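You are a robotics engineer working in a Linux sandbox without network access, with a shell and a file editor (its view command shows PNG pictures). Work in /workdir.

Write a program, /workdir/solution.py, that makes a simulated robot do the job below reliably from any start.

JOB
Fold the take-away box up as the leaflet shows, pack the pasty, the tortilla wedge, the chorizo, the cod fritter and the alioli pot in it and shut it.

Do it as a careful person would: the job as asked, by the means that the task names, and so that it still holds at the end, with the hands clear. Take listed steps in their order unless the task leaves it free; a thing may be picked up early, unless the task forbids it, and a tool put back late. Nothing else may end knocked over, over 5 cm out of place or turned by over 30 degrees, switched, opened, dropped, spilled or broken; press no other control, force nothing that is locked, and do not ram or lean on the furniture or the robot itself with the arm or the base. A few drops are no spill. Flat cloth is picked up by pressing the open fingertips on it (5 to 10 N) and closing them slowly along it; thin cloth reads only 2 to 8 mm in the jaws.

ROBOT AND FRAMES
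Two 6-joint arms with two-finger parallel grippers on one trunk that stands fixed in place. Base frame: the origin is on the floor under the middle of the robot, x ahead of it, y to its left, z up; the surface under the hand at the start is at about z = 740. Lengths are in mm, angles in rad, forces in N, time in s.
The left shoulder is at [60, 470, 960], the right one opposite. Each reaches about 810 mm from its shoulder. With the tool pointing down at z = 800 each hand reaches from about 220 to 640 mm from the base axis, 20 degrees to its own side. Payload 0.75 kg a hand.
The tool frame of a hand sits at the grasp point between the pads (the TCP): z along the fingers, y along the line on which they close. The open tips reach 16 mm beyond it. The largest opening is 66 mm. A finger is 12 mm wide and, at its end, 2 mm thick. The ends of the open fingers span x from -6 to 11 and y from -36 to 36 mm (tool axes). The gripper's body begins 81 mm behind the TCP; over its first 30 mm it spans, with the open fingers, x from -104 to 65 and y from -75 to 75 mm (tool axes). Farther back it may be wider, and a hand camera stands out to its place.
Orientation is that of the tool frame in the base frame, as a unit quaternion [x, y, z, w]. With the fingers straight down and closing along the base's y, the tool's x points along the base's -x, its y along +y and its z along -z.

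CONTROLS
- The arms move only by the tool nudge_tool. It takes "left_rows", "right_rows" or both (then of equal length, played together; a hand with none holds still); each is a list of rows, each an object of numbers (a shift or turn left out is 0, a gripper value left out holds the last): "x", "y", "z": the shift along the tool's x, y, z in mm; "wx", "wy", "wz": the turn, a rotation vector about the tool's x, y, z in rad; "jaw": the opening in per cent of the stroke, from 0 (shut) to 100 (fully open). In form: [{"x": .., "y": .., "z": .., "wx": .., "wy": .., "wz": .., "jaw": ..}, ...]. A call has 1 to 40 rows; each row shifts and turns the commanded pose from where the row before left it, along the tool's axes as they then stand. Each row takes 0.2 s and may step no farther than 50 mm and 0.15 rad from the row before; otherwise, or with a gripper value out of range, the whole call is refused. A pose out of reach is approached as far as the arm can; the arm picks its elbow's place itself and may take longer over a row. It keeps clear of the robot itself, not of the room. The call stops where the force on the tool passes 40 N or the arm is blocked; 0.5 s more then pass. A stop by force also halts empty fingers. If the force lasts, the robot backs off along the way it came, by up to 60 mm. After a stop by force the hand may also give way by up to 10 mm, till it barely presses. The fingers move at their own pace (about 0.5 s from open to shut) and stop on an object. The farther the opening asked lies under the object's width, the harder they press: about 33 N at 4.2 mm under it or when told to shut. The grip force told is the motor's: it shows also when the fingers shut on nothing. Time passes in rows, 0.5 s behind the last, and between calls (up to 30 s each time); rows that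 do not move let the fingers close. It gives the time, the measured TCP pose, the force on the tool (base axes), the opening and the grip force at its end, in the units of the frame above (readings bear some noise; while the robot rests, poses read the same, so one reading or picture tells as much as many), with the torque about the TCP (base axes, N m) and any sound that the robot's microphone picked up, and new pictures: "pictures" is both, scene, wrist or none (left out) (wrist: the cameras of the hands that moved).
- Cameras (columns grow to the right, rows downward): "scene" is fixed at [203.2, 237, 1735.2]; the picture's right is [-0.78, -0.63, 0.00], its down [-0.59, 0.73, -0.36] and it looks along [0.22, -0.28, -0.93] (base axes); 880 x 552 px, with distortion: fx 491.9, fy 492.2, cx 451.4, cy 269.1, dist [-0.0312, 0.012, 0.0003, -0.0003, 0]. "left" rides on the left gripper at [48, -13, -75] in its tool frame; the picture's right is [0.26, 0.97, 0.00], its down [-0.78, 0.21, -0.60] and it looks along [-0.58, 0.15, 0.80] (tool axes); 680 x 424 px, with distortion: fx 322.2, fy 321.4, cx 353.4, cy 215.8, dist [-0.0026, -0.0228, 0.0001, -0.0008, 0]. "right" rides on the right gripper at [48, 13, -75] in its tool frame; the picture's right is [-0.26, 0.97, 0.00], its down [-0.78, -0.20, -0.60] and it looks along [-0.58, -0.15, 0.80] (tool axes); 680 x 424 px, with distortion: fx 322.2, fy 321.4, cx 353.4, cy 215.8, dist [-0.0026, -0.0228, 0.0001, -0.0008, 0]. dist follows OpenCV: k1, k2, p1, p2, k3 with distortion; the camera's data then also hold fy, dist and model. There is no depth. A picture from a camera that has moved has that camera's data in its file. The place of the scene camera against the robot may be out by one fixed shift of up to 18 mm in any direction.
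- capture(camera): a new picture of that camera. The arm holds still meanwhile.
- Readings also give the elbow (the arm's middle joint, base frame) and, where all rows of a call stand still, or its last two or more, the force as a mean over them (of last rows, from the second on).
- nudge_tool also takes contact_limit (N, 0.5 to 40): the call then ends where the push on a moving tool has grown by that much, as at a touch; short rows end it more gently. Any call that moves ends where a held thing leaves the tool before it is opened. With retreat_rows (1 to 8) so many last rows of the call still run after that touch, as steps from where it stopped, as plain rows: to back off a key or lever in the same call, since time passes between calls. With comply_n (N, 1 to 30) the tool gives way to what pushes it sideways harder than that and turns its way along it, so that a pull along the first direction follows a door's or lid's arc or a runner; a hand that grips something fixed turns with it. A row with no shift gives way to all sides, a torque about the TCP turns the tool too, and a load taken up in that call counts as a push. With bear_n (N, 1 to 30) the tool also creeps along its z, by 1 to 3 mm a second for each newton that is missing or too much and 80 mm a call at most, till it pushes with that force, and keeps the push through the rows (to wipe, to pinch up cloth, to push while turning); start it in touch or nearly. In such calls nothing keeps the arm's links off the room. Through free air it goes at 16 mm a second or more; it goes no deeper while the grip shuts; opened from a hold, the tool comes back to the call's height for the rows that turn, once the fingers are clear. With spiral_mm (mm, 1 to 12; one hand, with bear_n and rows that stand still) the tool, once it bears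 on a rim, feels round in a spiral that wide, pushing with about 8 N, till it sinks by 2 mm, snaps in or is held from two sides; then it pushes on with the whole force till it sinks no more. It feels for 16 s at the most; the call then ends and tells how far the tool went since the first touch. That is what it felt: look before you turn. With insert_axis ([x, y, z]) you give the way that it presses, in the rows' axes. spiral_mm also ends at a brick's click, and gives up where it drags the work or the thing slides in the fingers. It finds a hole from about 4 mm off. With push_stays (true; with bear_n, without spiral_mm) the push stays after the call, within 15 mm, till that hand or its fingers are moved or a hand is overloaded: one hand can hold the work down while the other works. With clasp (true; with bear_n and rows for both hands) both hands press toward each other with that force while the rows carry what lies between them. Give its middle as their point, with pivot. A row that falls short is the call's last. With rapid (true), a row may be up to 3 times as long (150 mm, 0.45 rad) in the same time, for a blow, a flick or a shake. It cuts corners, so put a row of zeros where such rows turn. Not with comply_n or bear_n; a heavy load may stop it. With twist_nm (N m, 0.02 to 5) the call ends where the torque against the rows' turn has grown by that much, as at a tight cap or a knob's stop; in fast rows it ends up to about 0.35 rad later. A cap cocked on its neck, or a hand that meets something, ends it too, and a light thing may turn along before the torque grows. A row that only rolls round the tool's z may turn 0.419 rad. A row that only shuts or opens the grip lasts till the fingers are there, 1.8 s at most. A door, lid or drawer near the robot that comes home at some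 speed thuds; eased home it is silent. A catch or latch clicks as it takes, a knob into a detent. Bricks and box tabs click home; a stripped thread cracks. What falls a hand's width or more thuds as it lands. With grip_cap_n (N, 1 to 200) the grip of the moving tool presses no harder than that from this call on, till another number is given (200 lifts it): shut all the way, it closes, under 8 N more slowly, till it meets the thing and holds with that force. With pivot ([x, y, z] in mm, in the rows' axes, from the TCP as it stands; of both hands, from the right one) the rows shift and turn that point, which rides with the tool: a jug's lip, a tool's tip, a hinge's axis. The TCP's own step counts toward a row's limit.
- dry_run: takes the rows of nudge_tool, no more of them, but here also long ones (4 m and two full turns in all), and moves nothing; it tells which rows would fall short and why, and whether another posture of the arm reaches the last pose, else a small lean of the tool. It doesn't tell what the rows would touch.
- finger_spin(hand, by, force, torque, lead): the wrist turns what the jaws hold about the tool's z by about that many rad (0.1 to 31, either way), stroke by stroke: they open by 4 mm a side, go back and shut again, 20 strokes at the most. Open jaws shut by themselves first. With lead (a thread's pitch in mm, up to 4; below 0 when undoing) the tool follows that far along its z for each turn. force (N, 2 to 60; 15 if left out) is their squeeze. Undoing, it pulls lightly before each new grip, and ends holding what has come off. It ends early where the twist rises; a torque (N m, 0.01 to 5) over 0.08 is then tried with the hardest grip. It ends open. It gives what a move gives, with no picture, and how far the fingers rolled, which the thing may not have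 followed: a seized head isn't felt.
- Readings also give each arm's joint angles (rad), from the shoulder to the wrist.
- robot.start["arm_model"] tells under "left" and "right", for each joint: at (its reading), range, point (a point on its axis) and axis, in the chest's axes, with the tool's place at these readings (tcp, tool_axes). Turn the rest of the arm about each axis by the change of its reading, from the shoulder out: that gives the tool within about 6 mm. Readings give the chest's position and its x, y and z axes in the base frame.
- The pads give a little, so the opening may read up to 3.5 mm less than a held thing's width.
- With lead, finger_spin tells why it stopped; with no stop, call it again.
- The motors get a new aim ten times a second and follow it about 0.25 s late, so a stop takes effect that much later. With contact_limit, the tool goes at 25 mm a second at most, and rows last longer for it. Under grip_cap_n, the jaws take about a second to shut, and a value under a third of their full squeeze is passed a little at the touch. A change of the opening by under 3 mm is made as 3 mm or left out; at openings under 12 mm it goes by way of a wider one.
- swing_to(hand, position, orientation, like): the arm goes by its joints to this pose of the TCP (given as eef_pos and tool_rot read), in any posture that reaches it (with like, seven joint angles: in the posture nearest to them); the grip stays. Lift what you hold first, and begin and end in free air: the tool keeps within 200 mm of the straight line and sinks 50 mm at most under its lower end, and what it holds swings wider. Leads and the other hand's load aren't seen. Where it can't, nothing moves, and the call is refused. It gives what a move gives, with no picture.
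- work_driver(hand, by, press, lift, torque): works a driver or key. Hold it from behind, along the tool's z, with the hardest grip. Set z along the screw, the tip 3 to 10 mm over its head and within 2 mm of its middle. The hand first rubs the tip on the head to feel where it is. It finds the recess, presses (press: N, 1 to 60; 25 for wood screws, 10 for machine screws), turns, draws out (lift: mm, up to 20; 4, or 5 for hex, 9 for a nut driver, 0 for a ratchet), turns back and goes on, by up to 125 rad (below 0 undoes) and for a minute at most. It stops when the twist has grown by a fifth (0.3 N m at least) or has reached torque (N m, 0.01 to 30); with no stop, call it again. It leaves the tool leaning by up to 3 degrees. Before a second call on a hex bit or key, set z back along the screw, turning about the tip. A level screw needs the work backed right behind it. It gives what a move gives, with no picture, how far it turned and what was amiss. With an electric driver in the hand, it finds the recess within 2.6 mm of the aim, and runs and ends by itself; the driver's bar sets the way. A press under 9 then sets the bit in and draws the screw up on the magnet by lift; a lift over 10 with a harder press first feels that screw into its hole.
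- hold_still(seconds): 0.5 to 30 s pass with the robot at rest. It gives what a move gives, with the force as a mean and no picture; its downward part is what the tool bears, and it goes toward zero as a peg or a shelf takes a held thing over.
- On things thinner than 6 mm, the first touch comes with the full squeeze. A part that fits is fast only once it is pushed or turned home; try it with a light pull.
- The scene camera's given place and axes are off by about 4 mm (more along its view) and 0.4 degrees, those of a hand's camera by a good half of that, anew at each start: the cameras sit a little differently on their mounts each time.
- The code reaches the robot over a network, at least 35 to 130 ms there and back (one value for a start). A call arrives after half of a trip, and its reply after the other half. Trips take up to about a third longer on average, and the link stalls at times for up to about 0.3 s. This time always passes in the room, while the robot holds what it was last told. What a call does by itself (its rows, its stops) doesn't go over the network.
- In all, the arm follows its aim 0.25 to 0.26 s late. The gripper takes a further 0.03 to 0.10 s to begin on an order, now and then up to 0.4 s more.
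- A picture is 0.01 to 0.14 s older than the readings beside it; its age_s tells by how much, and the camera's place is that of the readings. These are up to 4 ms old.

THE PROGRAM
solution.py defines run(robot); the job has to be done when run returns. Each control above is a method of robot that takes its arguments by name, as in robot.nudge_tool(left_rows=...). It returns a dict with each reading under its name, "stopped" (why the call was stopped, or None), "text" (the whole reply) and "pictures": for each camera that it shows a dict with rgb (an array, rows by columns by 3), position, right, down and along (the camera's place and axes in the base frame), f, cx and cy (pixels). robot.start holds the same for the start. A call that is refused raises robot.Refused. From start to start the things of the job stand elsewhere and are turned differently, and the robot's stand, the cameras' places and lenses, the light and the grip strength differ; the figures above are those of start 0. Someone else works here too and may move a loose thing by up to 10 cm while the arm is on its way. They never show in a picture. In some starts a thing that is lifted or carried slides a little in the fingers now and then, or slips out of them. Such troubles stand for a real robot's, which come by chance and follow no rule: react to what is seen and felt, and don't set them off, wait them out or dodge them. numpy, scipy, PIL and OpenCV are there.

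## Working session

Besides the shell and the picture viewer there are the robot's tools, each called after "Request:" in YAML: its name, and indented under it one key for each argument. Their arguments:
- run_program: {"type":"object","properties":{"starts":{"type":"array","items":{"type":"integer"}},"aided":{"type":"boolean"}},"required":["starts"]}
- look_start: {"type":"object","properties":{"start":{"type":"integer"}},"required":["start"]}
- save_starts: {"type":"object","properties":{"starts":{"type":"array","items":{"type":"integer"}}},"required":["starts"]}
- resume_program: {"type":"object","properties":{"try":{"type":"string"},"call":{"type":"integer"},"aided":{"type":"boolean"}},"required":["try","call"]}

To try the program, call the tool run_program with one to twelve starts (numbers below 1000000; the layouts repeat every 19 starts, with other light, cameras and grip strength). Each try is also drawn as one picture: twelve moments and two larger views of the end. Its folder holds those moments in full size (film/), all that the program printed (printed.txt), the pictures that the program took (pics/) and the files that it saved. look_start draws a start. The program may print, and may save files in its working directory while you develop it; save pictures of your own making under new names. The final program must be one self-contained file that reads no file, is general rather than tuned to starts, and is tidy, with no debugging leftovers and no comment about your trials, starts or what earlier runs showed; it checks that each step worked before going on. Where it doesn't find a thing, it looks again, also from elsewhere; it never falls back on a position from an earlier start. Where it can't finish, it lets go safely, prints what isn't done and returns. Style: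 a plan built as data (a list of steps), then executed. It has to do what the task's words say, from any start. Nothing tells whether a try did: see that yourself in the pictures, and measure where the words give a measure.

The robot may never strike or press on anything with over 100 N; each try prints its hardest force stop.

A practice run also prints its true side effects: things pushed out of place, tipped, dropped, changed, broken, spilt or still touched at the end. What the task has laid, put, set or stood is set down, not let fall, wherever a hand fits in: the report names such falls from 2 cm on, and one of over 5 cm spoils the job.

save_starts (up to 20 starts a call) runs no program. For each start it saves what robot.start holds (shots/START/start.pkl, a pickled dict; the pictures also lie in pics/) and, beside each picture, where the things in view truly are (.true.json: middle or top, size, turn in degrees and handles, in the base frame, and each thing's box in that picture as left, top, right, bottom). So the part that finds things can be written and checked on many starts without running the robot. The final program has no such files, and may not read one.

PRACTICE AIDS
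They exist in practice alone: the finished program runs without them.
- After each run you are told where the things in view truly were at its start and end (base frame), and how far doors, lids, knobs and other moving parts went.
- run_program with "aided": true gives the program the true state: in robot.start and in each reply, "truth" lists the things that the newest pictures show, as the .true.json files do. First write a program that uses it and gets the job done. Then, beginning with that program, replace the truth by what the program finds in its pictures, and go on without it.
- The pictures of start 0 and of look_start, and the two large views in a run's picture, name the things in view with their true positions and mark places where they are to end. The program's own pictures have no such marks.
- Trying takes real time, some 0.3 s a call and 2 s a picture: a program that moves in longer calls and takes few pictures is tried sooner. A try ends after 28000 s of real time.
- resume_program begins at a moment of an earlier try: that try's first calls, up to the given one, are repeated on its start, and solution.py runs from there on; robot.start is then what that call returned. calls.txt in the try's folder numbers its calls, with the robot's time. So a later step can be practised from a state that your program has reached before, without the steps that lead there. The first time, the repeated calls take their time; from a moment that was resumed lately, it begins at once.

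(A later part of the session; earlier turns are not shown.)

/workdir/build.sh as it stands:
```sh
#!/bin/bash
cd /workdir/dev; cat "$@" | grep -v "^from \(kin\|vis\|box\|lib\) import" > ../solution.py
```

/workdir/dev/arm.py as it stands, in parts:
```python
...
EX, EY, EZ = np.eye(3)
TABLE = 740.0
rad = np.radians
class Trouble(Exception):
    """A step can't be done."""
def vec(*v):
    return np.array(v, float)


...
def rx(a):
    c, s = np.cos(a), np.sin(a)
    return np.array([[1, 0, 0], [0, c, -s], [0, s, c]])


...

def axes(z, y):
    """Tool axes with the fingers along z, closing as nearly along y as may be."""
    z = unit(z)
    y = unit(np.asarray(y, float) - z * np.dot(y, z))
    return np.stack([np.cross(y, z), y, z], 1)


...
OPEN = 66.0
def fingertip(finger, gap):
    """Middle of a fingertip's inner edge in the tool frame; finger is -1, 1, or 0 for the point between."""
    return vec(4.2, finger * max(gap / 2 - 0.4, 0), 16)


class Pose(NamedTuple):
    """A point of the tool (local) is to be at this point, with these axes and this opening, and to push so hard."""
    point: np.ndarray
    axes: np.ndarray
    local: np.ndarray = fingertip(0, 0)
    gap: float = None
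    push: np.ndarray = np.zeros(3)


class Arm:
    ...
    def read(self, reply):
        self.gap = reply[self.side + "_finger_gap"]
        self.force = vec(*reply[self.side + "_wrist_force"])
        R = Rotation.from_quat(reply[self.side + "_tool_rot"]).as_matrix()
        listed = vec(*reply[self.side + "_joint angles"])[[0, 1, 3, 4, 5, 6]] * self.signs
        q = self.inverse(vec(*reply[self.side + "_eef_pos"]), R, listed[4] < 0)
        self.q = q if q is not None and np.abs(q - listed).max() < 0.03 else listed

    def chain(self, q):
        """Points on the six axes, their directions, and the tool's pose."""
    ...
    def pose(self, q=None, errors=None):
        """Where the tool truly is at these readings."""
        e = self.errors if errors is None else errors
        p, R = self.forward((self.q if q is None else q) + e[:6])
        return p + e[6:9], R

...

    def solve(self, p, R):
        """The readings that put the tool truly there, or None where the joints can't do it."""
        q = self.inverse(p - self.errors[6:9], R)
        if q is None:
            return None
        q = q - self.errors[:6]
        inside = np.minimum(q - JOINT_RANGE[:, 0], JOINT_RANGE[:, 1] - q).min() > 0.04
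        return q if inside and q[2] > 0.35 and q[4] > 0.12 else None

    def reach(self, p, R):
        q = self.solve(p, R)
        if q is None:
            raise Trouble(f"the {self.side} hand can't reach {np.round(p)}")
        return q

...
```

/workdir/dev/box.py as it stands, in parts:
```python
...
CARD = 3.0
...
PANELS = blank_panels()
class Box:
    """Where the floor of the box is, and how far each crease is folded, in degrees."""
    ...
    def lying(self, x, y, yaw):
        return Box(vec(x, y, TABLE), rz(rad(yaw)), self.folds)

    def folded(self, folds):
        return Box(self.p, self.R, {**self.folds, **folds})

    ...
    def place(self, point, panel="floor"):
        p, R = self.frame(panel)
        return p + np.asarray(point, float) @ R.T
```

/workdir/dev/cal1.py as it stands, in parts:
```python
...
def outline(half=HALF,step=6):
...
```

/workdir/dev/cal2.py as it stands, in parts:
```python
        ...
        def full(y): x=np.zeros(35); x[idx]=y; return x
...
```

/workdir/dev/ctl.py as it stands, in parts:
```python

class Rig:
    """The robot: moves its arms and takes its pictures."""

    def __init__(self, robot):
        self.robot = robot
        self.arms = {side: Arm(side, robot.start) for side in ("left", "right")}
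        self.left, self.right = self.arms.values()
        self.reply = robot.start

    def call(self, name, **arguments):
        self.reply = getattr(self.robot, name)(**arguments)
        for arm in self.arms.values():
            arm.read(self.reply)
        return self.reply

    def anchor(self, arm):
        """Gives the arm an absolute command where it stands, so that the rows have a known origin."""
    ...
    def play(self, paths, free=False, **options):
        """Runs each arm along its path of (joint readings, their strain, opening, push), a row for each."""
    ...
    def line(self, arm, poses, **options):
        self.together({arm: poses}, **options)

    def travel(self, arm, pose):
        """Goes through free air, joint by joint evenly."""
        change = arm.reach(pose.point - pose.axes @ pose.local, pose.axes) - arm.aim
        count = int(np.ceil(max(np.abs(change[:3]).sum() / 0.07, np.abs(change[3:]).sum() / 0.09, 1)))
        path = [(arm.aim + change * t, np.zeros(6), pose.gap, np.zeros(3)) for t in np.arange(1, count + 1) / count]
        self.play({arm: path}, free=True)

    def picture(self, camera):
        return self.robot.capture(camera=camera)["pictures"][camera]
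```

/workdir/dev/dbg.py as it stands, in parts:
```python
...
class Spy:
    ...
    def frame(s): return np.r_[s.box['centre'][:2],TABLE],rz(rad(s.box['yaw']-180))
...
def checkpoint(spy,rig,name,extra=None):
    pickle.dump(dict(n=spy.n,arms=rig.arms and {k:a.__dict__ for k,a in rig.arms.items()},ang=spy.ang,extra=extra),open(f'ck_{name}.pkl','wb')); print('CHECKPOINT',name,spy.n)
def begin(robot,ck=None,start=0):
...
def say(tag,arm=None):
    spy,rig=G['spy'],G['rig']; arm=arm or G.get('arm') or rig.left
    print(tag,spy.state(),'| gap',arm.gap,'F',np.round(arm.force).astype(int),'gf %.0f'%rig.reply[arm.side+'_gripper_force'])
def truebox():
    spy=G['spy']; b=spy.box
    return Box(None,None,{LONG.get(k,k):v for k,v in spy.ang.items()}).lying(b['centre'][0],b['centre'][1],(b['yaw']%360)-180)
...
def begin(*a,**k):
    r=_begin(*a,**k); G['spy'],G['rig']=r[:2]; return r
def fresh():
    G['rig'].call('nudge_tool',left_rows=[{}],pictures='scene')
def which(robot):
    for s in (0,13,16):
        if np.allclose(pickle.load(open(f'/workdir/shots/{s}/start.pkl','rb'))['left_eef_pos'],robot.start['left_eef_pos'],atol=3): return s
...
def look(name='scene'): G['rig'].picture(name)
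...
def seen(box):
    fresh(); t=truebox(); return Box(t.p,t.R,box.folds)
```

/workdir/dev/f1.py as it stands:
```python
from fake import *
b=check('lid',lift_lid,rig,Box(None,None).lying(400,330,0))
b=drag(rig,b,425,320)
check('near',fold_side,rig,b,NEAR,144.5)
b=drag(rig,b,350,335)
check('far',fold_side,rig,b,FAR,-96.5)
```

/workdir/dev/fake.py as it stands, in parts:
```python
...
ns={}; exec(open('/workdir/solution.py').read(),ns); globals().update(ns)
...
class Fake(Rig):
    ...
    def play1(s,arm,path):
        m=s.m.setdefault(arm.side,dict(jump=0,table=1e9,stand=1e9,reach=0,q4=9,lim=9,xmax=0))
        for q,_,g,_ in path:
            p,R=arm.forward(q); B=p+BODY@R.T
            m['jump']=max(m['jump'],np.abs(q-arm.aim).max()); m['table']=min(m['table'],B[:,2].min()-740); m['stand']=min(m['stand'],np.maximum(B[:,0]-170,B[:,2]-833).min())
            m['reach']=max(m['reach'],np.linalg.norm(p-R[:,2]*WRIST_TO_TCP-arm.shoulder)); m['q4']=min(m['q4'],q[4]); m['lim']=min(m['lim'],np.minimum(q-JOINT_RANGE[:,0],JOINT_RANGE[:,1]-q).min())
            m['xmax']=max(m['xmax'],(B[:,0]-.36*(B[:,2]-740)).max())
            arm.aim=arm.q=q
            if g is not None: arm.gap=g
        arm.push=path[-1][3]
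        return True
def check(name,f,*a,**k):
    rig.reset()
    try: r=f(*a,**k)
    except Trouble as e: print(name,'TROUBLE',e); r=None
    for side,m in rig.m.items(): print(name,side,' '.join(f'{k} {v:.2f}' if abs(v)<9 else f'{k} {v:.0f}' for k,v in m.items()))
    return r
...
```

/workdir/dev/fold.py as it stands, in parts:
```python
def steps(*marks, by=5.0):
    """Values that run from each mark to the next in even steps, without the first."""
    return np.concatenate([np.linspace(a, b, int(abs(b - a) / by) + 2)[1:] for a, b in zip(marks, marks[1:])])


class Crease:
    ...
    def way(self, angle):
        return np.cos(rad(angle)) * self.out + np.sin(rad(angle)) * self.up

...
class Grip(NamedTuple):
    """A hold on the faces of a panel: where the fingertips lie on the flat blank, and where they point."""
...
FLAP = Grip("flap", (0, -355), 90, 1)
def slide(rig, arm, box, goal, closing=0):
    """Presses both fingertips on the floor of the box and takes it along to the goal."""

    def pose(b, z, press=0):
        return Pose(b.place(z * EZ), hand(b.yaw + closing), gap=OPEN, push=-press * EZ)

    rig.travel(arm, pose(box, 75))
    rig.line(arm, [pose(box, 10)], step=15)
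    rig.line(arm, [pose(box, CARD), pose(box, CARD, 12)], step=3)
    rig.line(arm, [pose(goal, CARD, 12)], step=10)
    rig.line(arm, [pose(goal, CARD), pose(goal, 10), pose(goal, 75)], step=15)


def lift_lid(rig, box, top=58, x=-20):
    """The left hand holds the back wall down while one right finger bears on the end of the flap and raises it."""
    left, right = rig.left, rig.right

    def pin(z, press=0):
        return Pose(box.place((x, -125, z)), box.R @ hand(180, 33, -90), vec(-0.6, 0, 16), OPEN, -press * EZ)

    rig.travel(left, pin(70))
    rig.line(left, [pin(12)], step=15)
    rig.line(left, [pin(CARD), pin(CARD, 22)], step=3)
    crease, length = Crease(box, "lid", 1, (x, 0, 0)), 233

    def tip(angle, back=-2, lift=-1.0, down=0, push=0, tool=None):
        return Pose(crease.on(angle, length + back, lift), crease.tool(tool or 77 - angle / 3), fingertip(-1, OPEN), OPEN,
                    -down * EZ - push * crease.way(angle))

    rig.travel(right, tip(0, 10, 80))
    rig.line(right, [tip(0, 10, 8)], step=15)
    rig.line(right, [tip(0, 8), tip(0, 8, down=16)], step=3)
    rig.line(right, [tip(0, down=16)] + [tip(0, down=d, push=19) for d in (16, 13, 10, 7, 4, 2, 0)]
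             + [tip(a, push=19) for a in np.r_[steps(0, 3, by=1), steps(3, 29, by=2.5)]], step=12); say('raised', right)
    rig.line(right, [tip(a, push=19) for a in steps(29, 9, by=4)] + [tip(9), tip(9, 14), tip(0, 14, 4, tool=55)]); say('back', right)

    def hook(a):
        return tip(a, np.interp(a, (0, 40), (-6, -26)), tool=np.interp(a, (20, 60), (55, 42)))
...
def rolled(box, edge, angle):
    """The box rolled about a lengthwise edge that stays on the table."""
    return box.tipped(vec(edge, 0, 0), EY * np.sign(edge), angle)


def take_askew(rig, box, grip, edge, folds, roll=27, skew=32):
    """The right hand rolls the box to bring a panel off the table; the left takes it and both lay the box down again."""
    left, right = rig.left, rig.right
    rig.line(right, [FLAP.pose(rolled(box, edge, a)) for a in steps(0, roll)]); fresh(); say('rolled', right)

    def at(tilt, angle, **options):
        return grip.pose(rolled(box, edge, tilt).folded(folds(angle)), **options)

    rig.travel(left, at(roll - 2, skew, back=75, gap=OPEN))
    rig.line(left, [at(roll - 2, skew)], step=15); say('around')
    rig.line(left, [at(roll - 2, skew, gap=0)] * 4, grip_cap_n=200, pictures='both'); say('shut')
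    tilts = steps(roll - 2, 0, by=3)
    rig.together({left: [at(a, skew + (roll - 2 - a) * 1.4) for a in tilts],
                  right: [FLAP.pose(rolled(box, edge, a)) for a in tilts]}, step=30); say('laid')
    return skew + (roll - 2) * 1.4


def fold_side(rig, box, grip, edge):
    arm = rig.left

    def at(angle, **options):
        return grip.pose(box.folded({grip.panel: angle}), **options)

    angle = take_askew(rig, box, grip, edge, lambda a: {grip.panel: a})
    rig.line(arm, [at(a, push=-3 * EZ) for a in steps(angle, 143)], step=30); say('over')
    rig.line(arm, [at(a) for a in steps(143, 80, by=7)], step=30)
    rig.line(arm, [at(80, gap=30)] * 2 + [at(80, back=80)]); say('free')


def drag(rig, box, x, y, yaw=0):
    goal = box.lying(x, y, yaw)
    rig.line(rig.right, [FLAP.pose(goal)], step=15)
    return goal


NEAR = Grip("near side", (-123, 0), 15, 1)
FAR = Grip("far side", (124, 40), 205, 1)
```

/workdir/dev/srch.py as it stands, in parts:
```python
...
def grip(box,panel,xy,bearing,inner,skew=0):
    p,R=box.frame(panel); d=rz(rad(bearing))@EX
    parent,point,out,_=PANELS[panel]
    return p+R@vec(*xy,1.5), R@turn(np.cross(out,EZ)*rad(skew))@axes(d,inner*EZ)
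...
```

Request:
run_program:
  starts: [0]
  aided: true

```text
start 0: the program ran to its end; ended at 90 s after 36 calls; force stops 0; side effects: tapas box flap is still touched; picture: runs/040_start0/film.png
truly, at the start (base frame, mm): take-away box middle [458.0, 229.0, 741.0], turned 180.0 degrees; pasty middle [328.0, -305.0, 754.0], turned -86.0 degrees; take-away box inside top [458.0, 227.0, 743.0], turned 180.0 degrees; tortilla wedge middle [390.0, -305.0, 757.0], turned -90.0 degrees; chorizo middle [452.0, -305.0, 756.0], turned -96.0 degrees; cod fritter middle [510.0, -305.0, 758.0], turned -82.0 degrees; alioli pot middle [572.0, -305.0, 759.0], turned -90.0 degrees; black order tray middle [450.0, -305.0, 746.0], turned -90.0 degrees; take-away box right back ear middle [338.0, 104.0, 741.0], turned to 0.0 degrees (shut 90.0, open 0.0); take-away box right lid wing middle [347.0, -20.0, 741.0], turned to 0.0 degrees (shut 90.0, open 0.0); take-away box lid flap middle [458.0, -133.0, 741.0], turned to 0.0 degrees (shut 90.0, open 0.0); take-away box back wall middle [458.0, 103.0, 741.0], turned to -0.0 degrees (shut 90.0, open 0.0); take-away box lid middle [458.0, -17.0, 741.0], turned to 0.0 degrees (shut 90.0, open 0.0); take-away box right side middle [338.0, 229.0, 741.0], turned to 0.0 degrees (shut 90.0, open 0.0); take-away box left lid wing middle [569.0, -21.0, 741.0], turned to 0.0 degrees (shut 90.0, open 0.0); take-away box left back ear middle [578.0, 104.0, 741.0], turned to 0.0 degrees (shut 90.0, open 0.0)
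truly, at the end (base frame, mm): take-away box middle [455.0, 338.0, 809.0], turned 163.0 degrees; pasty middle [328.0, -305.0, 754.0], turned -86.0 degrees; take-away box inside top [454.0, 336.0, 810.0], turned 163.0 degrees; chorizo middle [452.0, -305.0, 756.0], turned -96.0 degrees; cod fritter middle [510.0, -305.0, 758.0], turned -82.0 degrees; alioli pot middle [572.0, -305.0, 759.0], turned -90.0 degrees; take-away box lid flap middle [350.0, 2.0, 835.0], turned to 20.4 degrees (shut 90.0, open 0.0); take-away box right back ear middle [325.0, 301.0, 756.0], turned to -140.0 degrees (shut 90.0, open 0.0); take-away box right side middle [341.0, 372.0, 789.0], turned to 2.3 degrees (shut 90.0, open 0.0); take-away box lid middle [386.0, 106.0, 804.0], turned to 17.5 degrees (shut 90.0, open 0.0); take-away box back wall middle [423.0, 219.0, 785.0], turned to 7.6 degrees (shut 90.0, open 0.0); take-away box left lid wing middle [490.0, 72.0, 823.0], turned to 0.0 degrees (shut 90.0, open 0.0); take-away box right lid wing middle [281.0, 135.0, 786.0], turned to -0.3 degrees (shut 90.0, open 0.0); take-away box right front ear middle [372.0, 492.0, 816.0], turned to 0.0 degrees (shut 90.0, open 0.0); take-away box front wall middle [485.0, 457.0, 836.0], turned to 0.3 degrees (shut 90.0, open 0.0); take-away box left back ear middle [538.0, 185.0, 804.0], turned to 2.2 degrees (shut 90.0, open 0.0)
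truly, parts that move: take-away box right back ear turns from 90 (shut) to 0 (open) degrees: 0 at the start, -140 to 0 on the way, -140 at the end; take-away box right lid wing turns from 90 (shut) to 0 (open) degrees: 0 at the start, -0.3 to 0 on the way, -0.3 at the end; take-away box lid flap turns from 90 (shut) to 0 (open) degrees: 0 at the start, 0 to 33.3 on the way, 20.4 at the end; take-away box back wall turns from 90 (shut) to 0 (open) degrees: -0 at the start, -4.8 to 25.3 on the way, 7.6 at the end; take-away box lid turns from 90 (shut) to 0 (open) degrees: 0 at the start, 0 to 56.4 on the way, 17.5 at the end; take-away box right side turns from 90 (shut) to 0 (open) degrees: 0 at the start, -3.5 to 6.5 on the way, 2.3 at the end; take-away box left lid wing turns from 90 (shut) to 0 (open) degrees: 0 at the start, 0 to 0 on the way, 0 at the end; take-away box left back ear turns from 90 (shut) to 0 (open) degrees: 0 at the start, 0 to 16.4 on the way, 2.2 at the end
slid #8 box [409, 309, 742] y-177 t0  | gap 66.1 F [-1  0 -6] gf 0
raised #16 box [410, 312, 741] y-177 t0 flap=3 lid=27 | gap 66.1 F [ 3 -6 -2] gf 0
back #17 box [410, 312, 741] y-177 t0 lid=6 | gap 66.1 F [1 1 3] gf 0
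top #18 box [410, 312, 741] y-177 t0 flap=2 lid=56 | gap 66.1 F [-8 -9 -1] gf 0
held #20 box [410, 312, 741] y-177 t0 flap=9 lid=25 | gap 2.0 F [2 1 2] gf 33
lid #21 box [410, 312, 742] y-177 t0 flap=9 lid=25 | gap 2.0 F [1 0 2] gf 33
lid #22 box [410, 312, 742] y-177 t0 flap=9 lid=25 | gap 66.1 F [ 0  1 -4] gf 0
CHECKPOINT lid 22
dragged #24 box [421, 325, 742] y-180 t0 flap=8 lid=26 | gap 66.1 F [ 0  0 -6] gf 0
rolled #26 box [431, 326, 797] y-179 t24 flap=5 lid=29 sideF=4 | gap 2.0 F [-11  -5   1] gf 33
around #28 box [504, 375, 841] y167 t23 earNb=-107 flap=26 lid=8 sideF=4? | gap 66.1 F [  2 -14   3] gf 0
shut #29 box [471, 381, 814] y170 t23 earNb=-127 flap=23 back=-3 lid=6 sideF=4? | gap 0.0 F [  2 -16   2] gf 26
laid #30 box [477, 361, 785] y166 t11 earNb=-127 flap=23 back=-5 lid=4 sideN=6 sideF=4? | gap 0.0 F [ -7 -11  16] gf 26
over #31 box [525, 325, 787] y157 t21 earNb=-140 flap=15 back=25 lid=18 sideN=6 earFb=16 sideF=4? | gap 0.0 F [ -9 -10  18] gf 26
free #33 box [521, 331, 807] y164 t15 earNb=-140 flap=20 back=8 lid=17 sideN=3 earFb=2 sideF=4? | gap 30.0 F [ 1  1 -7] gf 0
near #34 box [521, 331, 807] y164 t15 earNb=-140 flap=20 back=8 lid=17 sideN=3 earFb=2 sideF=4? | gap 30.0 F [ 0  1 -5] gf 0
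dragged #36 box [455, 338, 809] y163 t16 earNb=-140 flap=20 back=8 lid=18 sideN=2 earFb=2 sideF=4? | gap 30.0 F [ 0  0 -5] gf 0
the right hand can't reach [322.  18. 871.]
```

```bash
cd /workdir/dev; python3 - <<'E'
s=open('arm.py').read()
s=s.replace('''class Pose(NamedTuple):''','''def hand_balls(gap):
    """Balls that enclose the hand, in the tool frame: middle and radius."""
    fingers = [(x, side * (gap / 2 + y), z, r) for side in (-1, 1)
               for x, y, z, r in ((4, 2, 11, 6), (4, 5, -4, 11), (2, 9, -26, 17), (0, 12, -55, 23))]
    body = [(0, y, -103, 30) for y in (-48, 0, 48)] + [(48, y, -80, 22) for y in (-15, 15)]
    return np.array(fingers + body + [(-45, 0, -108, 30), (-78, 0, -108, 28), (0, 0, -150, 40)], float)


class Pose(NamedTuple):''')
s=s.replace('''    def solve(self, p, R):''','''    def balls(self, q, gap):
        points, _, p, R = self.chain(q + self.errors[:6])
        local = hand_balls(gap)
        middles = np.vstack([p + local[:, :3] @ R.T, np.linspace(points[3], points[2], 5)])
        return middles + self.errors[6:9], np.r_[local[:, 3], [40] * 5]

    def solve(self, p, R):''')
open('arm.py','w').write(s)
s=open('box.py').read()
s+='''
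    def distances(self):
        """A function that tells how far points are from the card."""
        slabs = [(*self.frame(name), outline.min(0), outline.max(0)) for name, (*_, outline) in PANELS.items()]

        def measure(points):
            nearest = np.full(len(points), np.inf)
            for p, R, low, high in slabs:
                local = (points - p) @ R
                nearest = np.minimum(nearest, block_distance(local, np.r_[low, 0], np.r_[high, CARD]))
            return nearest

        return measure
'''
open('box.py','w').write(s)
s=open('arm.py').read()
s=s.replace('''def axes(z, y):''','''def block_distance(points, low, high):
    return np.linalg.norm(np.maximum(np.maximum(low - points, points - high), 0), axis=-1)


def axes(z, y):''')
open('arm.py','w').write(s)
s=open('ctl.py').read()
a=s.index('    def travel('); b=s.index('    def picture')
s=s[:a]+'''    def clearance(self, arm, gap, box):
        """A function that tells, for a list of postures, how far the arm keeps from all that is known to be there."""
        other = self.right if arm is self.left else self.left
        middles, radii = other.balls(other.q, other.gap)
        card = box.distances() if box else None

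        def measure(postures):
            points, sizes = map(np.concatenate, zip(*(arm.balls(q, gap) for q in postures)))
            rooms = [points[:, 2] - TABLE, (LEAFLET - points[:, 0] + 0.36 * (points[:, 2] - TABLE)) * 0.94,
                     block_distance(points, *STAND), block_distance(points, *TRAY_SIDE),
                     (np.linalg.norm(points[:, None] - middles, axis=2) - radii).min(1)]
            room = np.min(rooms + ([card(points)] if card else []), 0) - sizes
            return room.reshape(len(postures), -1).min(1)

        return measure

    def travel(self, arm, pose, box):
        """Goes through free air, joint by joint evenly, and by way of other postures where something is in the way."""
        start, goal = arm.aim, arm.reach(pose.point - pose.axes @ pose.local, pose.axes)
        measure = self.clearance(arm, max(arm.gap, pose.gap or 0), box)
        ends = measure([start, goal])

        def postures(vias):
            corners, path = [start, *vias, goal], []
            for a, b in zip(corners, corners[1:]):
                count = int(np.ceil(max(np.abs(b - a)[:3].sum() / 0.07, np.abs(b - a)[3:].sum() / 0.1, 1)))
                path += list(np.linspace(a, b, count + 1)[1:])
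            return path

        def shortfall(path):
            rows = np.arange(1, len(path) + 1)
            wanted = np.minimum(np.minimum(ends[0] - 2 + 2 * rows, ends[1] - 2 + 2 * (len(path) - rows)), 35)
            return (wanted - measure(path)).max()

        def drawn(q):
            p, R = arm.pose(q)
            ways = [arm.solve(p + up * EZ - back * R[:, 2], R) for up, back in ((50, 0), (110, 0), (0, 60), (170, 0))]
            return [way for way in ways if way is not None] + [q - lift * vec(0, 1, 0, 0, 0, 0) for lift in (0.2, 0.4)]

        firsts, lasts = drawn(start), drawn(goal)
        routes = [[]] + [[q] for q in firsts + lasts] + [[a, b] for a in firsts for b in lasts]
        routes += [[a, (a + b) / 2 - vec(0, lift, 0, 0, 0, 0), b] for a in firsts for b in lasts for lift in (0.25, 0.5)]
        best, least = None, np.inf
        for path in sorted(map(postures, routes), key=len):
            short = shortfall(path) if np.min(path, 0)[1] > -1.2 else np.inf
            if short < least:
                best, least = path, short
            if least <= 0:
                break
        if least > 25:
            raise Trouble(f"the {arm.side} hand finds no free way")
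        self.play({arm: [(q, np.zeros(6), pose.gap, np.zeros(3)) for q in best]}, free=True)

'''+s[b:]
s=s.replace('''class Rig:''','''STAND = vec(-400, -900, 0), vec(170, 900, 833)
TRAY_SIDE = vec(230, -400, 0), vec(670, -90, 777)
LEAFLET = 600.0  # its foot is no nearer than this, and it leans back


class Rig:''')
open('ctl.py','w').write(s)
s=open('fold.py').read()
s=s.replace("rig.travel(arm, pose(box, 75))","rig.travel(arm, pose(box, 75), box)").replace("rig.travel(left, pin(70))","rig.travel(left, pin(70), box)").replace("rig.travel(right, tip(0, 10, 80))","rig.travel(right, tip(0, 10, 80), box)").replace("back=75, gap=OPEN))","back=75, gap=OPEN), rolled(box, edge, roll))")
s=s.replace("say('free')\n","say('free')\n    return box.folded({grip.panel: 79})\n")
open('fold.py','w').write(s)
s=open('e6.py').read()
s=s.replace("        fold_side(","        b=fold_side(")
open('e6.py','w').write(s)
s=open('fake.py').read()
s=s.replace("arm.aim=arm.q=q","arm.aim=arm.q=q; m['rows']=m.get('rows',0)+1")
open('fake.py','w').write(s)
E
../build.sh arm.py ctl.py box.py fold.py; sed -i "s/^check('near'/b=check('near'/" f1.py; time python3 f1.py; ../build.sh arm.py ctl.py box.py fold.py dbg.py e6.py
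```

```text
lid left jump 0.06 table 28 stand 131 reach 559 q4 0.57 lim 0.49 xmax 429 rows 50
lid right jump 0.33 table 61 stand 149 reach 533 q4 0.53 lim 0.39 xmax 479 rows 98
near right jump 0.16 table 90 stand 194 reach 562 q4 0.72 lim 0.30 xmax 556 rows 15
near left jump 0.22 table 9 stand 29 reach 507 q4 0.60 lim 0.27 xmax 485 rows 90
far right jump 0.27 table 90 stand 52 reach 418 q4 0.41 lim 0.46 xmax 411 rows 15
far left jump 0.45 table 3.63 stand 100 reach 537 q4 0.44 lim 0.35 xmax 535 rows 94
real	0m0.712s
user	0m0.729s
sys	0m0.094s
```

Request:
run_program:
  starts: [0]
  aided: true

```text
start 0: the program ran to its end; ended at 117 s after 47 calls; force stops 0; side effects: tapas box flap is still touched; picture: runs/041_start0/film.png
truly, at the start (base frame, mm): take-away box middle [458.0, 229.0, 741.0], turned 180.0 degrees; pasty middle [328.0, -305.0, 754.0], turned -86.0 degrees; take-away box inside top [458.0, 227.0, 743.0], turned 180.0 degrees; tortilla wedge middle [390.0, -305.0, 757.0], turned -90.0 degrees; chorizo middle [452.0, -305.0, 756.0], turned -96.0 degrees; cod fritter middle [510.0, -305.0, 758.0], turned -82.0 degrees; alioli pot middle [572.0, -305.0, 759.0], turned -90.0 degrees; black order tray middle [450.0, -305.0, 746.0], turned -90.0 degrees; take-away box right back ear middle [338.0, 104.0, 741.0], turned to 0.0 degrees (shut 90.0, open 0.0); take-away box right lid wing middle [347.0, -20.0, 741.0], turned to 0.0 degrees (shut 90.0, open 0.0); take-away box lid flap middle [458.0, -133.0, 741.0], turned to 0.0 degrees (shut 90.0, open 0.0); take-away box back wall middle [458.0, 103.0, 741.0], turned to -0.0 degrees (shut 90.0, open 0.0); take-away box lid middle [458.0, -17.0, 741.0], turned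 to 0.0 degrees (shut 90.0, open 0.0); take-away box right side middle [338.0, 229.0, 741.0], turned to 0.0 degrees (shut 90.0, open 0.0); take-away box left lid wing middle [569.0, -21.0, 741.0], turned to 0.0 degrees (shut 90.0, open 0.0); take-away box left back ear middle [578.0, 104.0, 741.0], turned to 0.0 degrees (shut 90.0, open 0.0)
truly, at the end (base frame, mm): take-away box middle [356.0, 339.0, 742.0], turned -180.0 degrees; pasty middle [328.0, -305.0, 754.0], turned -86.0 degrees; take-away box inside top [356.0, 338.0, 743.0], turned -180.0 degrees; chorizo middle [452.0, -305.0, 756.0], turned -96.0 degrees; cod fritter middle [510.0, -305.0, 758.0], turned -82.0 degrees; alioli pot middle [572.0, -305.0, 759.0], turned -90.0 degrees; take-away box lid flap middle [357.0, 1.0, 839.0], turned to 7.8 degrees (shut 90.0, open 0.0); take-away box left front ear middle [460.0, 467.0, 764.0], turned to -0.9 degrees (shut 90.0, open 0.0); take-away box left side middle [460.0, 340.0, 764.0], turned to 70.7 degrees (shut 90.0, open 0.0); take-away box lid middle [357.0, 103.0, 785.0], turned to 26.5 degrees (shut 90.0, open 0.0); take-away box front wall middle [355.0, 465.0, 742.0], turned to 0.0 degrees (shut 90.0, open 0.0); take-away box left lid wing middle [468.0, 101.0, 786.0], turned to 0.0 degrees (shut 90.0, open 0.0); take-away box right lid wing middle [246.0, 100.0, 786.0], turned to 0.0 degrees (shut 90.0, open 0.0); take-away box wall top middle [355.0, 492.0, 742.0], turned to -0.0 degrees (shut 90.0, open 0.0); take-away box inner wall middle [355.0, 519.0, 742.0], turned to -0.0 degrees (shut 90.0, open 0.0); take-away box left back ear middle [461.0, 214.0, 764.0], turned to -0.9 degrees (shut 90.0, open 0.0)
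truly, parts that move: take-away box right back ear turns from 90 (shut) to 0 (open) degrees: 0 at the start, -3.8 to 0 on the way, -1 at the end; take-away box right lid wing turns from 90 (shut) to 0 (open) degrees: 0 at the start, 0 to 0 on the way, 0 at the end; take-away box lid flap turns from 90 (shut) to 0 (open) degrees: 0 at the start, 0 to 8.4 on the way, 7.8 at the end; take-away box back wall turns from 90 (shut) to 0 (open) degrees: -0 at the start, -0.1 to 1.7 on the way, 0.2 at the end; take-away box lid turns from 90 (shut) to 0 (open) degrees: 0 at the start, 0 to 56.8 on the way, 26.5 at the end; take-away box right side turns from 90 (shut) to 0 (open) degrees: 0 at the start, 0 to 139.2 on the way, 70.5 at the end; take-away box left lid wing turns from 90 (shut) to 0 (open) degrees: 0 at the start, 0 to 0 on the way, 0 at the end; take-away box left back ear turns from 90 (shut) to 0 (open) degrees: 0 at the start, -0.9 to 0.7 on the way, -0.9 at the end
slid #8 box [405, 313, 742] y-176 t0  | gap 66.1 F [ 0  0 -6] gf 0
raised #15 box [406, 314, 741] y-176 t0 flap=4 lid=27 | gap 66.1 F [ -2 -11   0] gf 0
back #16 box [406, 314, 741] y-176 t0 lid=6 | gap 66.1 F [1 0 2] gf 0
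top #17 box [406, 314, 741] y-176 t0 flap=2 lid=57 | gap 66.1 F [ -8 -10   0] gf 0
held #19 box [406, 314, 741] y-176 t0 flap=8 lid=26 | gap 2.0 F [3 1 2] gf 33
lid #20 box [406, 314, 742] y-176 t0 flap=8 lid=26 | gap 2.0 F [1 1 1] gf 33
lid #21 box [406, 314, 742] y-176 t0 flap=8 lid=26 | gap 66.1 F [ 0  1 -6] gf 0
CHECKPOINT lid 21
dragged #23 box [419, 322, 742] y-179 t0 flap=8 lid=27 | gap 66.1 F [ 0 -1 -6] gf 0
rolled #25 box [431, 321, 797] y-178 t24 flap=5 lid=29 sideF=3 | gap 2.0 F [-11  -6   2] gf 33
around #28 box [434, 322, 800] y-178 t25 flap=6 lid=29 sideF=3? | gap 66.1 F [ 0 -2  4] gf 0
shut #29 box [445, 321, 799] y-180 t25 flap=7 lid=26 sideN=20 sideF=3? | gap 3.6 F [ 2 -4  2] gf 33
laid #30 box [427, 322, 741] y-180 t0 flap=7 lid=27 sideN=63 sideF=3? | gap 2.2 F [-14   8  26] gf 33
over #31 box [422, 324, 741] y-179 t0 earNb=-4 flap=7 lid=27 sideN=139 sideF=3? earNf=-4 | gap 2.2 F [-2  2 15] gf 33
free #33 box [425, 322, 741] y-179 t0 flap=7 lid=27 sideN=71 sideF=3? | gap 29.7 F [ 1  1 -6] gf 0
near #34 box [425, 322, 742] y-179 t0 flap=7 lid=27 sideN=71 sideF=3? | gap 29.7 F [ 0  1 -6] gf 0
dragged #36 box [352, 337, 741] y-180 t0 flap=8 lid=27 sideN=71 | gap 29.7 F [ 0  0 -5] gf 0
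rolled #38 box [344, 339, 785] y179 t27 flap=8 lid=27 sideN=70 | gap 1.7 F [ 4  8 -5] gf 33
around #41 box [344, 338, 785] y179 t27 flap=7 lid=27 sideN=70? | gap 65.8 F [12  1 -4] gf 0
shut #42 box [343, 338, 783] y179 t26 flap=7 lid=26 sideN=70? sideF=27 | gap 2.2 F [9 0 0] gf 33
laid #43 box [353, 340, 742] y-180 t0 flap=8 lid=27 sideN=70? sideF=64 | gap 2.0 F [3 2 5] gf 33
over #44 box [354, 340, 741] y-180 t0 flap=8 lid=26 sideN=70? sideF=139 earFf=-3 | gap 2.2 F [ 1  1 10] gf 33
free #46 box [356, 339, 741] y-180 t0 flap=8 lid=26 sideN=70? sideF=71 | gap 29.7 F [ 0  0 -5] gf 0
far #47 box [356, 339, 741] y-180 t0 flap=8 lid=26 sideN=70? sideF=71 | gap 29.7 F [ 0  1 -5] gf 0
CHECKPOINT sides 47
```

```bash
cd /workdir/dev
cat >> fold.py <<'E'


def fold_ear(rig, box, grip, top=152):
    arm = rig.left

    def at(angle, **options):
        return grip.pose(box.folded({grip.panel: angle}), **options)

    rig.travel(arm, at(0, back=50, gap=40), box)
    rig.line(arm, [at(0)], step=15)
    rig.line(arm, [at(0, gap=0)] * 3 + [at(a) for a in steps(0, top, by=6)], step=30); say('over')
    rig.line(arm, [at(a) for a in steps(top, 100, by=6)] + [at(92, gap=26), at(85), at(85, back=50)], step=30); say('free')
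    return box.folded({grip.panel: 80})


EARS = [Grip("far back ear", (126, -128), 180, 1), Grip("far front ear", (126, 128), 180, -1),
        Grip("near front ear", (-126, 128), 0, -1), Grip("near back ear", (-126, -128), 0, 1)]
E
cat > e9.py <<'E'
def run(robot):
    spy,rig,_=begin(robot,ck='041_start0/ck_sides.pkl'); L,R=rig.left,rig.right
    try:
        b=seen(Box(None,None,{'lid':27,'flap':8,'near side':71,'far side':71}))
        def at(angle, **o): return FAR.pose(b.folded({'far side': angle}), **o)
        for top,wait,rel in ((143,0,115),(143,5,115),(150,0,115)):
            rig.line(L,[at(73,gap=30),at(73,gap=0),at(73),at(73)],step=15)
            rig.line(L,[at(a,push=-3*EZ) for a in steps(73,top)],step=30); say('over')
            if wait: rig.call('hold_still',seconds=wait)
            rig.line(L,[at(a) for a in steps(top,rel)]+[at(rel-5,gap=30),at(100),at(90),at(82)],step=30); say('rel')
        rig.line(L,[at(82,back=80)])
        b=b.folded({'far side':spy.ang['sideF']})
        for g in EARS[:2]: b=fold_ear(rig,b,g)
    except Trouble as e: print(e)
    finally: pickle.dump(spy.log,open('log.pkl','wb'))
E
../build.sh arm.py ctl.py box.py fold.py dbg.py e9.py
```

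```text
(no output)
```

Request:
resume_program:
  try: "041_start0"
  call: 47
  aided: true

```text
start 0: the program ran to its end; ended at 147 s after 10 calls; force stops 1, the hardest at 52 N; side effects: tapas box flap is still touched; tapas box left side is still touched; tapas box is still touched; picture: runs/042_start0/film.png
truly, at the start (base frame, mm): take-away box middle [458.0, 229.0, 741.0], turned 180.0 degrees; pasty middle [328.0, -305.0, 754.0], turned -86.0 degrees; take-away box inside top [458.0, 227.0, 743.0], turned 180.0 degrees; tortilla wedge middle [390.0, -305.0, 757.0], turned -90.0 degrees; chorizo middle [452.0, -305.0, 756.0], turned -96.0 degrees; cod fritter middle [510.0, -305.0, 758.0], turned -82.0 degrees; alioli pot middle [572.0, -305.0, 759.0], turned -90.0 degrees; black order tray middle [450.0, -305.0, 746.0], turned -90.0 degrees; take-away box right back ear middle [338.0, 104.0, 741.0], turned to 0.0 degrees (shut 90.0, open 0.0); take-away box right lid wing middle [347.0, -20.0, 741.0], turned to 0.0 degrees (shut 90.0, open 0.0); take-away box lid flap middle [458.0, -133.0, 741.0], turned to 0.0 degrees (shut 90.0, open 0.0); take-away box back wall middle [458.0, 103.0, 741.0], turned to -0.0 degrees (shut 90.0, open 0.0); take-away box lid middle [458.0, -17.0, 741.0], turned to 0.0 degrees (shut 90.0, open 0.0); take-away box right side middle [338.0, 229.0, 741.0], turned to 0.0 degrees (shut 90.0, open 0.0); take-away box left lid wing middle [569.0, -21.0, 741.0], turned to 0.0 degrees (shut 90.0, open 0.0); take-away box left back ear middle [578.0, 104.0, 741.0], turned to 0.0 degrees (shut 90.0, open 0.0)
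truly, at the end (base frame, mm): take-away box middle [357.0, 341.0, 746.0], turned -179.0 degrees; pasty middle [328.0, -305.0, 754.0], turned -86.0 degrees; take-away box inside top [357.0, 340.0, 748.0], turned -179.0 degrees; tortilla wedge middle [390.0, -305.0, 757.0], turned -90.0 degrees; chorizo middle [452.0, -305.0, 756.0], turned -96.0 degrees; cod fritter middle [510.0, -305.0, 758.0], turned -82.0 degrees; alioli pot middle [572.0, -305.0, 759.0], turned -90.0 degrees; take-away box lid flap middle [359.0, 0.0, 838.0], turned to 9.9 degrees (shut 90.0, open 0.0); take-away box left side middle [436.0, 343.0, 764.0], turned to 136.6 degrees (shut 90.0, open 0.0); take-away box left front ear middle [437.0, 470.0, 761.0], turned to -4.4 degrees (shut 90.0, open 0.0); take-away box front wall middle [356.0, 467.0, 743.0], turned to 2.1 degrees (shut 90.0, open 0.0); take-away box lid middle [359.0, 104.0, 787.0], turned to 27.4 degrees (shut 90.0, open 0.0); take-away box wall top middle [356.0, 495.0, 743.0], turned to 0.2 degrees (shut 90.0, open 0.0); take-away box inner wall middle [356.0, 521.0, 743.0], turned to -0.0 degrees (shut 90.0, open 0.0); take-away box left lid wing middle [470.0, 102.0, 790.0], turned to 0.0 degrees (shut 90.0, open 0.0); take-away box right lid wing middle [248.0, 100.0, 787.0], turned to 0.0 degrees (shut 90.0, open 0.0)
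truly, parts that move: take-away box right back ear turns from 90 (shut) to 0 (open) degrees: 0 at the start, -3.8 to 0 on the way, -1 at the end; take-away box right lid wing turns from 90 (shut) to 0 (open) degrees: 0 at the start, 0 to 0 on the way, 0 at the end; take-away box lid flap turns from 90 (shut) to 0 (open) degrees: 0 at the start, 0 to 9.9 on the way, 9.9 at the end; take-away box back wall turns from 90 (shut) to 0 (open) degrees: -0 at the start, -0.1 to 1.7 on the way, 0.2 at the end; take-away box lid turns from 90 (shut) to 0 (open) degrees: 0 at the start, 0 to 56.8 on the way, 27.4 at the end; take-away box right side turns from 90 (shut) to 0 (open) degrees: 0 at the start, 0 to 139.2 on the way, 70.5 at the end; take-away box left lid wing turns from 90 (shut) to 0 (open) degrees: 0 at the start, 0 to 0 on the way, 0 at the end; take-away box left back ear turns from 90 (shut) to 0 (open) degrees: 0 at the start, 0 to 0.7 on the way, 0.7 at the end
over #50 box [360, 339, 741] y180 t0 flap=8 lid=27 sideN=70? sideF=139 earFf=-4 | gap 2.2 F [ 1  2 11] gf 33
rel #51 box [358, 339, 741] y180 t0 flap=8 lid=26 sideN=70? sideF=75 | gap 30.0 F [-8  1  2] gf 0
over #53 box [357, 340, 742] y-180 t0 flap=8 lid=26 sideN=70? sideF=138 earFf=-5 | gap 2.2 F [ 6  1 17] gf 33
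rel #55 box [357, 340, 742] y-180 t0 flap=8 lid=26 sideN=70? sideF=81 | gap 30.0 F [-8  0  2] gf 0
stopped in row 16 (left hand): the force on the tool passed its limit at 52 N (the readings are from after the stop); the commanded pose is now the measured one
```

```bash
cd /workdir/dev; python3 - <<'E'
s=open('e9.py').read()
s=s.replace("((143,0,115),(143,5,115),(150,0,115))","((141,3,85),(141,15,85))").replace("[at(rel-5,gap=30),at(100),at(90),at(82)]","[at(rel,gap=30),at(rel),at(82)]")
s=s.replace("for g in EARS[:2]: b=fold_ear(rig,b,g)","for g,w in zip(EARS[:2],(0.5,5)): b=fold_ear(rig,b,g,wait=w)")
open('e9.py','w').write(s)
s=open('fold.py').read()
s=s.replace("top=152):","top=152, wait=4):").replace("top, by=6)], step=30); say('over')","top, by=6)], step=30); say('over'); rig.call('hold_still', seconds=wait)")
open('fold.py','w').write(s)
E
../build.sh arm.py ctl.py box.py fold.py dbg.py e9.py
```

```text
(no output)
```

Request:
resume_program:
  try: "041_start0"
  call: 47
  aided: true

```text
start 0: the program ran to its end; ended at 196 s after 20 calls; force stops 0; side effects: tapas box flap is still touched; picture: runs/043_start0/film.png
truly, at the start (base frame, mm): take-away box middle [458.0, 229.0, 741.0], turned 180.0 degrees; pasty middle [328.0, -305.0, 754.0], turned -86.0 degrees; take-away box inside top [458.0, 227.0, 743.0], turned 180.0 degrees; tortilla wedge middle [390.0, -305.0, 757.0], turned -90.0 degrees; chorizo middle [452.0, -305.0, 756.0], turned -96.0 degrees; cod fritter middle [510.0, -305.0, 758.0], turned -82.0 degrees; alioli pot middle [572.0, -305.0, 759.0], turned -90.0 degrees; black order tray middle [450.0, -305.0, 746.0], turned -90.0 degrees; take-away box right back ear middle [338.0, 104.0, 741.0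], turned to 0.0 degrees (shut 90.0, open 0.0); take-away box right lid wing middle [347.0, -20.0, 741.0], turned to 0.0 degrees (shut 90.0, open 0.0); take-away box lid flap middle [458.0, -133.0, 741.0], turned to 0.0 degrees (shut 90.0, open 0.0); take-away box back wall middle [458.0, 103.0, 741.0], turned to -0.0 degrees (shut 90.0, open 0.0); take-away box lid middle [458.0, -17.0, 741.0], turned to 0.0 degrees (shut 90.0, open 0.0); take-away box right side middle [338.0, 229.0, 741.0], turned to 0.0 degrees (shut 90.0, open 0.0); take-away box left lid wing middle [569.0, -21.0, 741.0], turned to 0.0 degrees (shut 90.0, open 0.0); take-away box left back ear middle [578.0, 104.0, 741.0], turned to 0.0 degrees (shut 90.0, open 0.0)
truly, at the end (base frame, mm): take-away box middle [358.0, 340.0, 741.0], turned -180.0 degrees; pasty middle [328.0, -305.0, 754.0], turned -86.0 degrees; take-away box inside top [358.0, 338.0, 743.0], turned -180.0 degrees; chorizo middle [452.0, -305.0, 756.0], turned -96.0 degrees; cod fritter middle [510.0, -305.0, 758.0], turned -82.0 degrees; alioli pot middle [572.0, -305.0, 759.0], turned -90.0 degrees; take-away box lid flap middle [359.0, 0.0, 837.0], turned to 8.4 degrees (shut 90.0, open 0.0); take-away box left front ear middle [429.0, 441.0, 770.0], turned to 84.0 degrees (shut 90.0, open 0.0); take-away box lid middle [359.0, 103.0, 784.0], turned to 25.9 degrees (shut 90.0, open 0.0); take-away box left side middle [458.0, 340.0, 765.0], turned to 80.3 degrees (shut 90.0, open 0.0); take-away box front wall middle [357.0, 465.0, 742.0], turned to 0.2 degrees (shut 90.0, open 0.0); take-away box wall top middle [357.0, 493.0, 742.0], turned to -0.0 degrees (shut 90.0, open 0.0); take-away box inner wall middle [357.0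, 520.0, 742.0], turned to -0.0 degrees (shut 90.0, open 0.0); take-away box left lid wing middle [470.0, 101.0, 785.0], turned to 0.0 degrees (shut 90.0, open 0.0); take-away box right lid wing middle [248.0, 100.0, 785.0], turned to 0.0 degrees (shut 90.0, open 0.0); take-away box right front ear middle [252.0, 467.0, 764.0], turned to -0.9 degrees (shut 90.0, open 0.0)
truly, parts that move: take-away box right back ear turns from 90 (shut) to 0 (open) degrees: 0 at the start, -1 to 0 on the way, -1 at the end; take-away box right lid wing turns from 90 (shut) to 0 (open) degrees: 0 at the start, 0 to 0 on the way, 0 at the end; take-away box lid flap turns from 90 (shut) to 0 (open) degrees: 0 at the start, 0 to 8.4 on the way, 8.4 at the end; take-away box back wall turns from 90 (shut) to 0 (open) degrees: -0 at the start, -0.6 to -0 on the way, 0 at the end; take-away box lid turns from 90 (shut) to 0 (open) degrees: 0 at the start, 0 to 26.7 on the way, 25.9 at the end; take-away box right side turns from 90 (shut) to 0 (open) degrees: 0 at the start, 0 to 70.4 on the way, 70.3 at the end; take-away box left lid wing turns from 90 (shut) to 0 (open) degrees: 0 at the start, 0 to 0 on the way, 0 at the end; take-away box left back ear turns from 90 (shut) to 0 (open) degrees: 0 at the start, -7.5 to 145.7 on the way, 78.7 at the end
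over #50 box [364, 338, 741] y179 t0 flap=8 lid=27 sideN=70 sideF=139 earFf=-4 | gap 2.2 F [-1  2 14] gf 33
rel #52 box [363, 339, 741] y179 t0 flap=8 lid=26 sideN=70? sideF=81 | gap 30.0 F [-8  0  2] gf 0
over #54 box [356, 340, 742] y-180 t0 flap=8 lid=26 sideN=70? earFb=-3 sideF=138 earFf=-3 | gap 2.0 F [4 1 4] gf 34
rel #56 box [358, 339, 742] y-180 t0 flap=8 lid=27 sideN=70? sideF=82 | gap 29.7 F [-8 -1  2] gf 0
over #60 box [362, 342, 743] y179 t1 flap=8 lid=26 sideN=70 earFb=146 sideF=82 | gap 2.0 F [-8  3  1] gf 33
free #62 box [361, 341, 742] y179 t0 flap=8 lid=26 sideN=70 earFb=79 sideF=82 | gap 25.8 F [ 0  0 -6] gf 0
over #65 box [358, 340, 742] y-180 t0 flap=8 lid=26 sideN=70? earFb=79 sideF=78 earFf=144 | gap 2.5 F [-8  4  2] gf 33
free #67 box [358, 340, 741] y-180 t0 flap=8 lid=26 sideN=70? earFb=79? sideF=80 earFf=84 | gap 25.8 F [-1  0 -5] gf 0
```

```bash
cd /workdir/dev
python3 - <<'E'
s=open('fold.py').read()
s=s.replace("steps(angle, 143)], step=30); say('over')","steps(angle, 141)], step=30); say('over')\n    rig.call('hold_still', seconds=3)").replace("steps(143, 80, by=7)","steps(141, 84, by=7)").replace("[at(80, gap=30)] * 2 + [at(80, back=80)]","[at(84, gap=30)] * 2 + [at(82, back=80)]").replace("grip.panel: 79","grip.panel: 81")
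s=s.replace("top=152, wait=4","top=155, wait=3").replace("grip.panel: 80})","grip.panel: 84})")
s+='''
LINER = Grip("liner", (0, 182), -90, -1)


def front(wall, over):
    return {"front": wall, "rim": over / 2, "liner": over / 2}


def raise_front(rig, box):
    arm = rig.left

    def at(wall, over, **options):
        return LINER.pose(box.folded(front(wall, over)), **options)

    angle = take_askew(rig, box, LINER, -96.5, lambda a: front(0, a), roll=25, skew=35)
    rig.line(arm, [at(0, a, push=-5 * EZ) for a in steps(angle, 140)], step=30); say('hem')
    rig.call('hold_still', seconds=3)
    rig.line(arm, [at(w, 140 - 0.85 * w) for w in steps(0, 70)], step=30); say('wall')
    rig.call('hold_still', seconds=2)
    rig.line(arm, [at(w, 80) for w in steps(70, 36)] + [at(34, 78, gap=30)] * 2 + [at(34, 78, back=60)], step=30); say('free')
    return box.folded(front(34, 76))


def roll_over(rig, box, x=0):
    arm = rig.left

    def tips(wall, over):
        b = box.folded(front(wall, over))
        return b.place((x, 155.5 + 32, 0), "liner"), b.place((x, 101.5 + 36, 0), "front")

    def single(wall, over, back=0):
        R = box.R @ axes(rx(rad(-33)) @ -EZ, EY * SIGN)
        return Pose(tips(wall, over)[0] - back * R[:, 2], R, fingertip(-SIGN, 54) - SIGN * 1.5 * EY, 54)

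    def both(wall, over, squeeze=0):
        inner, outer = tips(wall, over)
        across = outer - inner
        gap = np.linalg.norm(across) + 0.8
        lean = min(np.arctan2(-across @ box.R[:, 2], across @ box.R[:, 1]), rad(33)) * np.clip((170 - over) / 80, 0, 1)
        R = box.R @ axes(rx(-lean) @ -EZ, EY * SIGN)
        gap = across @ R[:, 1] * SIGN + 0.8
        return Pose(inner, R, fingertip(-SIGN, gap), max(gap - squeeze, 0))

    w0, t0 = box.folds["front"], box.folds["rim"] + box.folds["liner"]
    rig.travel(arm, single(w0 - 8, t0, 50), box)
    rig.line(arm, [single(w0 - 8, t0)] + [single(w0 + (78 - w0) * t, t0 + (97 - t0) * t) for t in steps(0, 1, by=0.1)], step=12, pictures='both'); say('A')
    rig.line(arm, [both(78 + 12 * t, 97 + 13 * t) for t in steps(0, 1, by=0.25)], pictures='both'); say('B')
    rig.line(arm, [both(90, t) for t in steps(110, 145)], pictures='both'); say('C')
    rig.line(arm, [both(90, t) for t in steps(145, 172)] + [both(90, 180, 20)] * 4, pictures='both'); say('D')
    rig.line(arm, [both(90, 180)._replace(gap=30)] * 3); say('open')
    rig.line(arm, [both(90, 180)._replace(point=both(90, 180).point + 80 * EZ, gap=30)]); say('out')
    return box.folded(front(90, 180))
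SIGN=1
'''
open('fold.py','w').write(s)
E
cat > e6.py <<'E'
def run(robot):
    spy,rig,_=begin(robot,start=which(robot)); L,R=rig.left,rig.right
    try:
        rig.anchor(L); rig.anchor(R)
        b=truebox(); slide(rig,L,b,b.lying(380,350,-3)); fresh()
        b=lift_lid(rig,truebox())
        b=seen(drag(rig,b,425,320))
        b=fold_side(rig,b,NEAR,144.5)
        b=seen(drag(rig,b,350,335))
        b=fold_side(rig,b,FAR,-96.5)
        b=seen(drag(rig,b,390,330))
        for g in EARS: b=fold_ear(rig,seen(b),g)
        b=seen(drag(rig,b,400,300))
        checkpoint(spy,rig,'ears',b.folds)
        b=raise_front(rig,b); look(); b=seen(b); say('front')
        checkpoint(spy,rig,'front',b.folds)
    except Trouble as e: print(e)
    finally: pickle.dump(spy.log,open('log.pkl','wb'))
E
cat > f1.py <<'E'
from fake import *
rig.call=lambda *a,**k:None
b=Box(None,None,{'lid':27,'flap':8,'near side':81,'far side':81}).lying(390,330,0)
rig.travel(Rr,FLAP.pose(b),None); rig.travel(L,FAR.pose(b,back=80),None)
for g in EARS: b=check(g.panel,fold_ear,rig,b,g)
b=drag(rig,b,400,300)
b=check('front',raise_front,rig,b)
for s in (1,-1):
    ns['SIGN']=s; check('roll',roll_over,rig,b)
E
../build.sh arm.py ctl.py box.py fold.py; python3 f1.py;  ../build.sh arm.py ctl.py box.py fold.py dbg.py e6.py
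```

```text
far back ear left jump 0.11 table 114 stand 242 reach 546 q4 1.15 lim 0.37 xmax 548 rows 67
far front ear left jump 0.11 table 114 stand 242 reach 513 q4 1.03 lim 0.56 xmax 549 rows 74
near front ear left jump 0.11 table 115 stand 30 reach 467 q4 0.27 lim 0.43 xmax 526 rows 76
near back ear left jump 0.11 table 115 stand 30 reach 343 q4 0.48 lim 0.60 xmax 359 rows 71
front right jump 0.23 table 90 stand 91 reach 432 q4 0.48 lim 0.61 xmax 461 rows 14
front left jump 0.17 table 29 stand 95 reach 437 q4 0.67 lim 0.49 xmax 484 rows 103
roll left jump 0.14 table 83 stand 169 reach 399 q4 0.64 lim 0.78 xmax 469 rows 76
roll TROUBLE the left hand can't reach [396. 389. 799.]
roll left jump 0.08 table 83 stand 122 reach 383 q4 0.86 lim 0.66 xmax 432 rows 51
```

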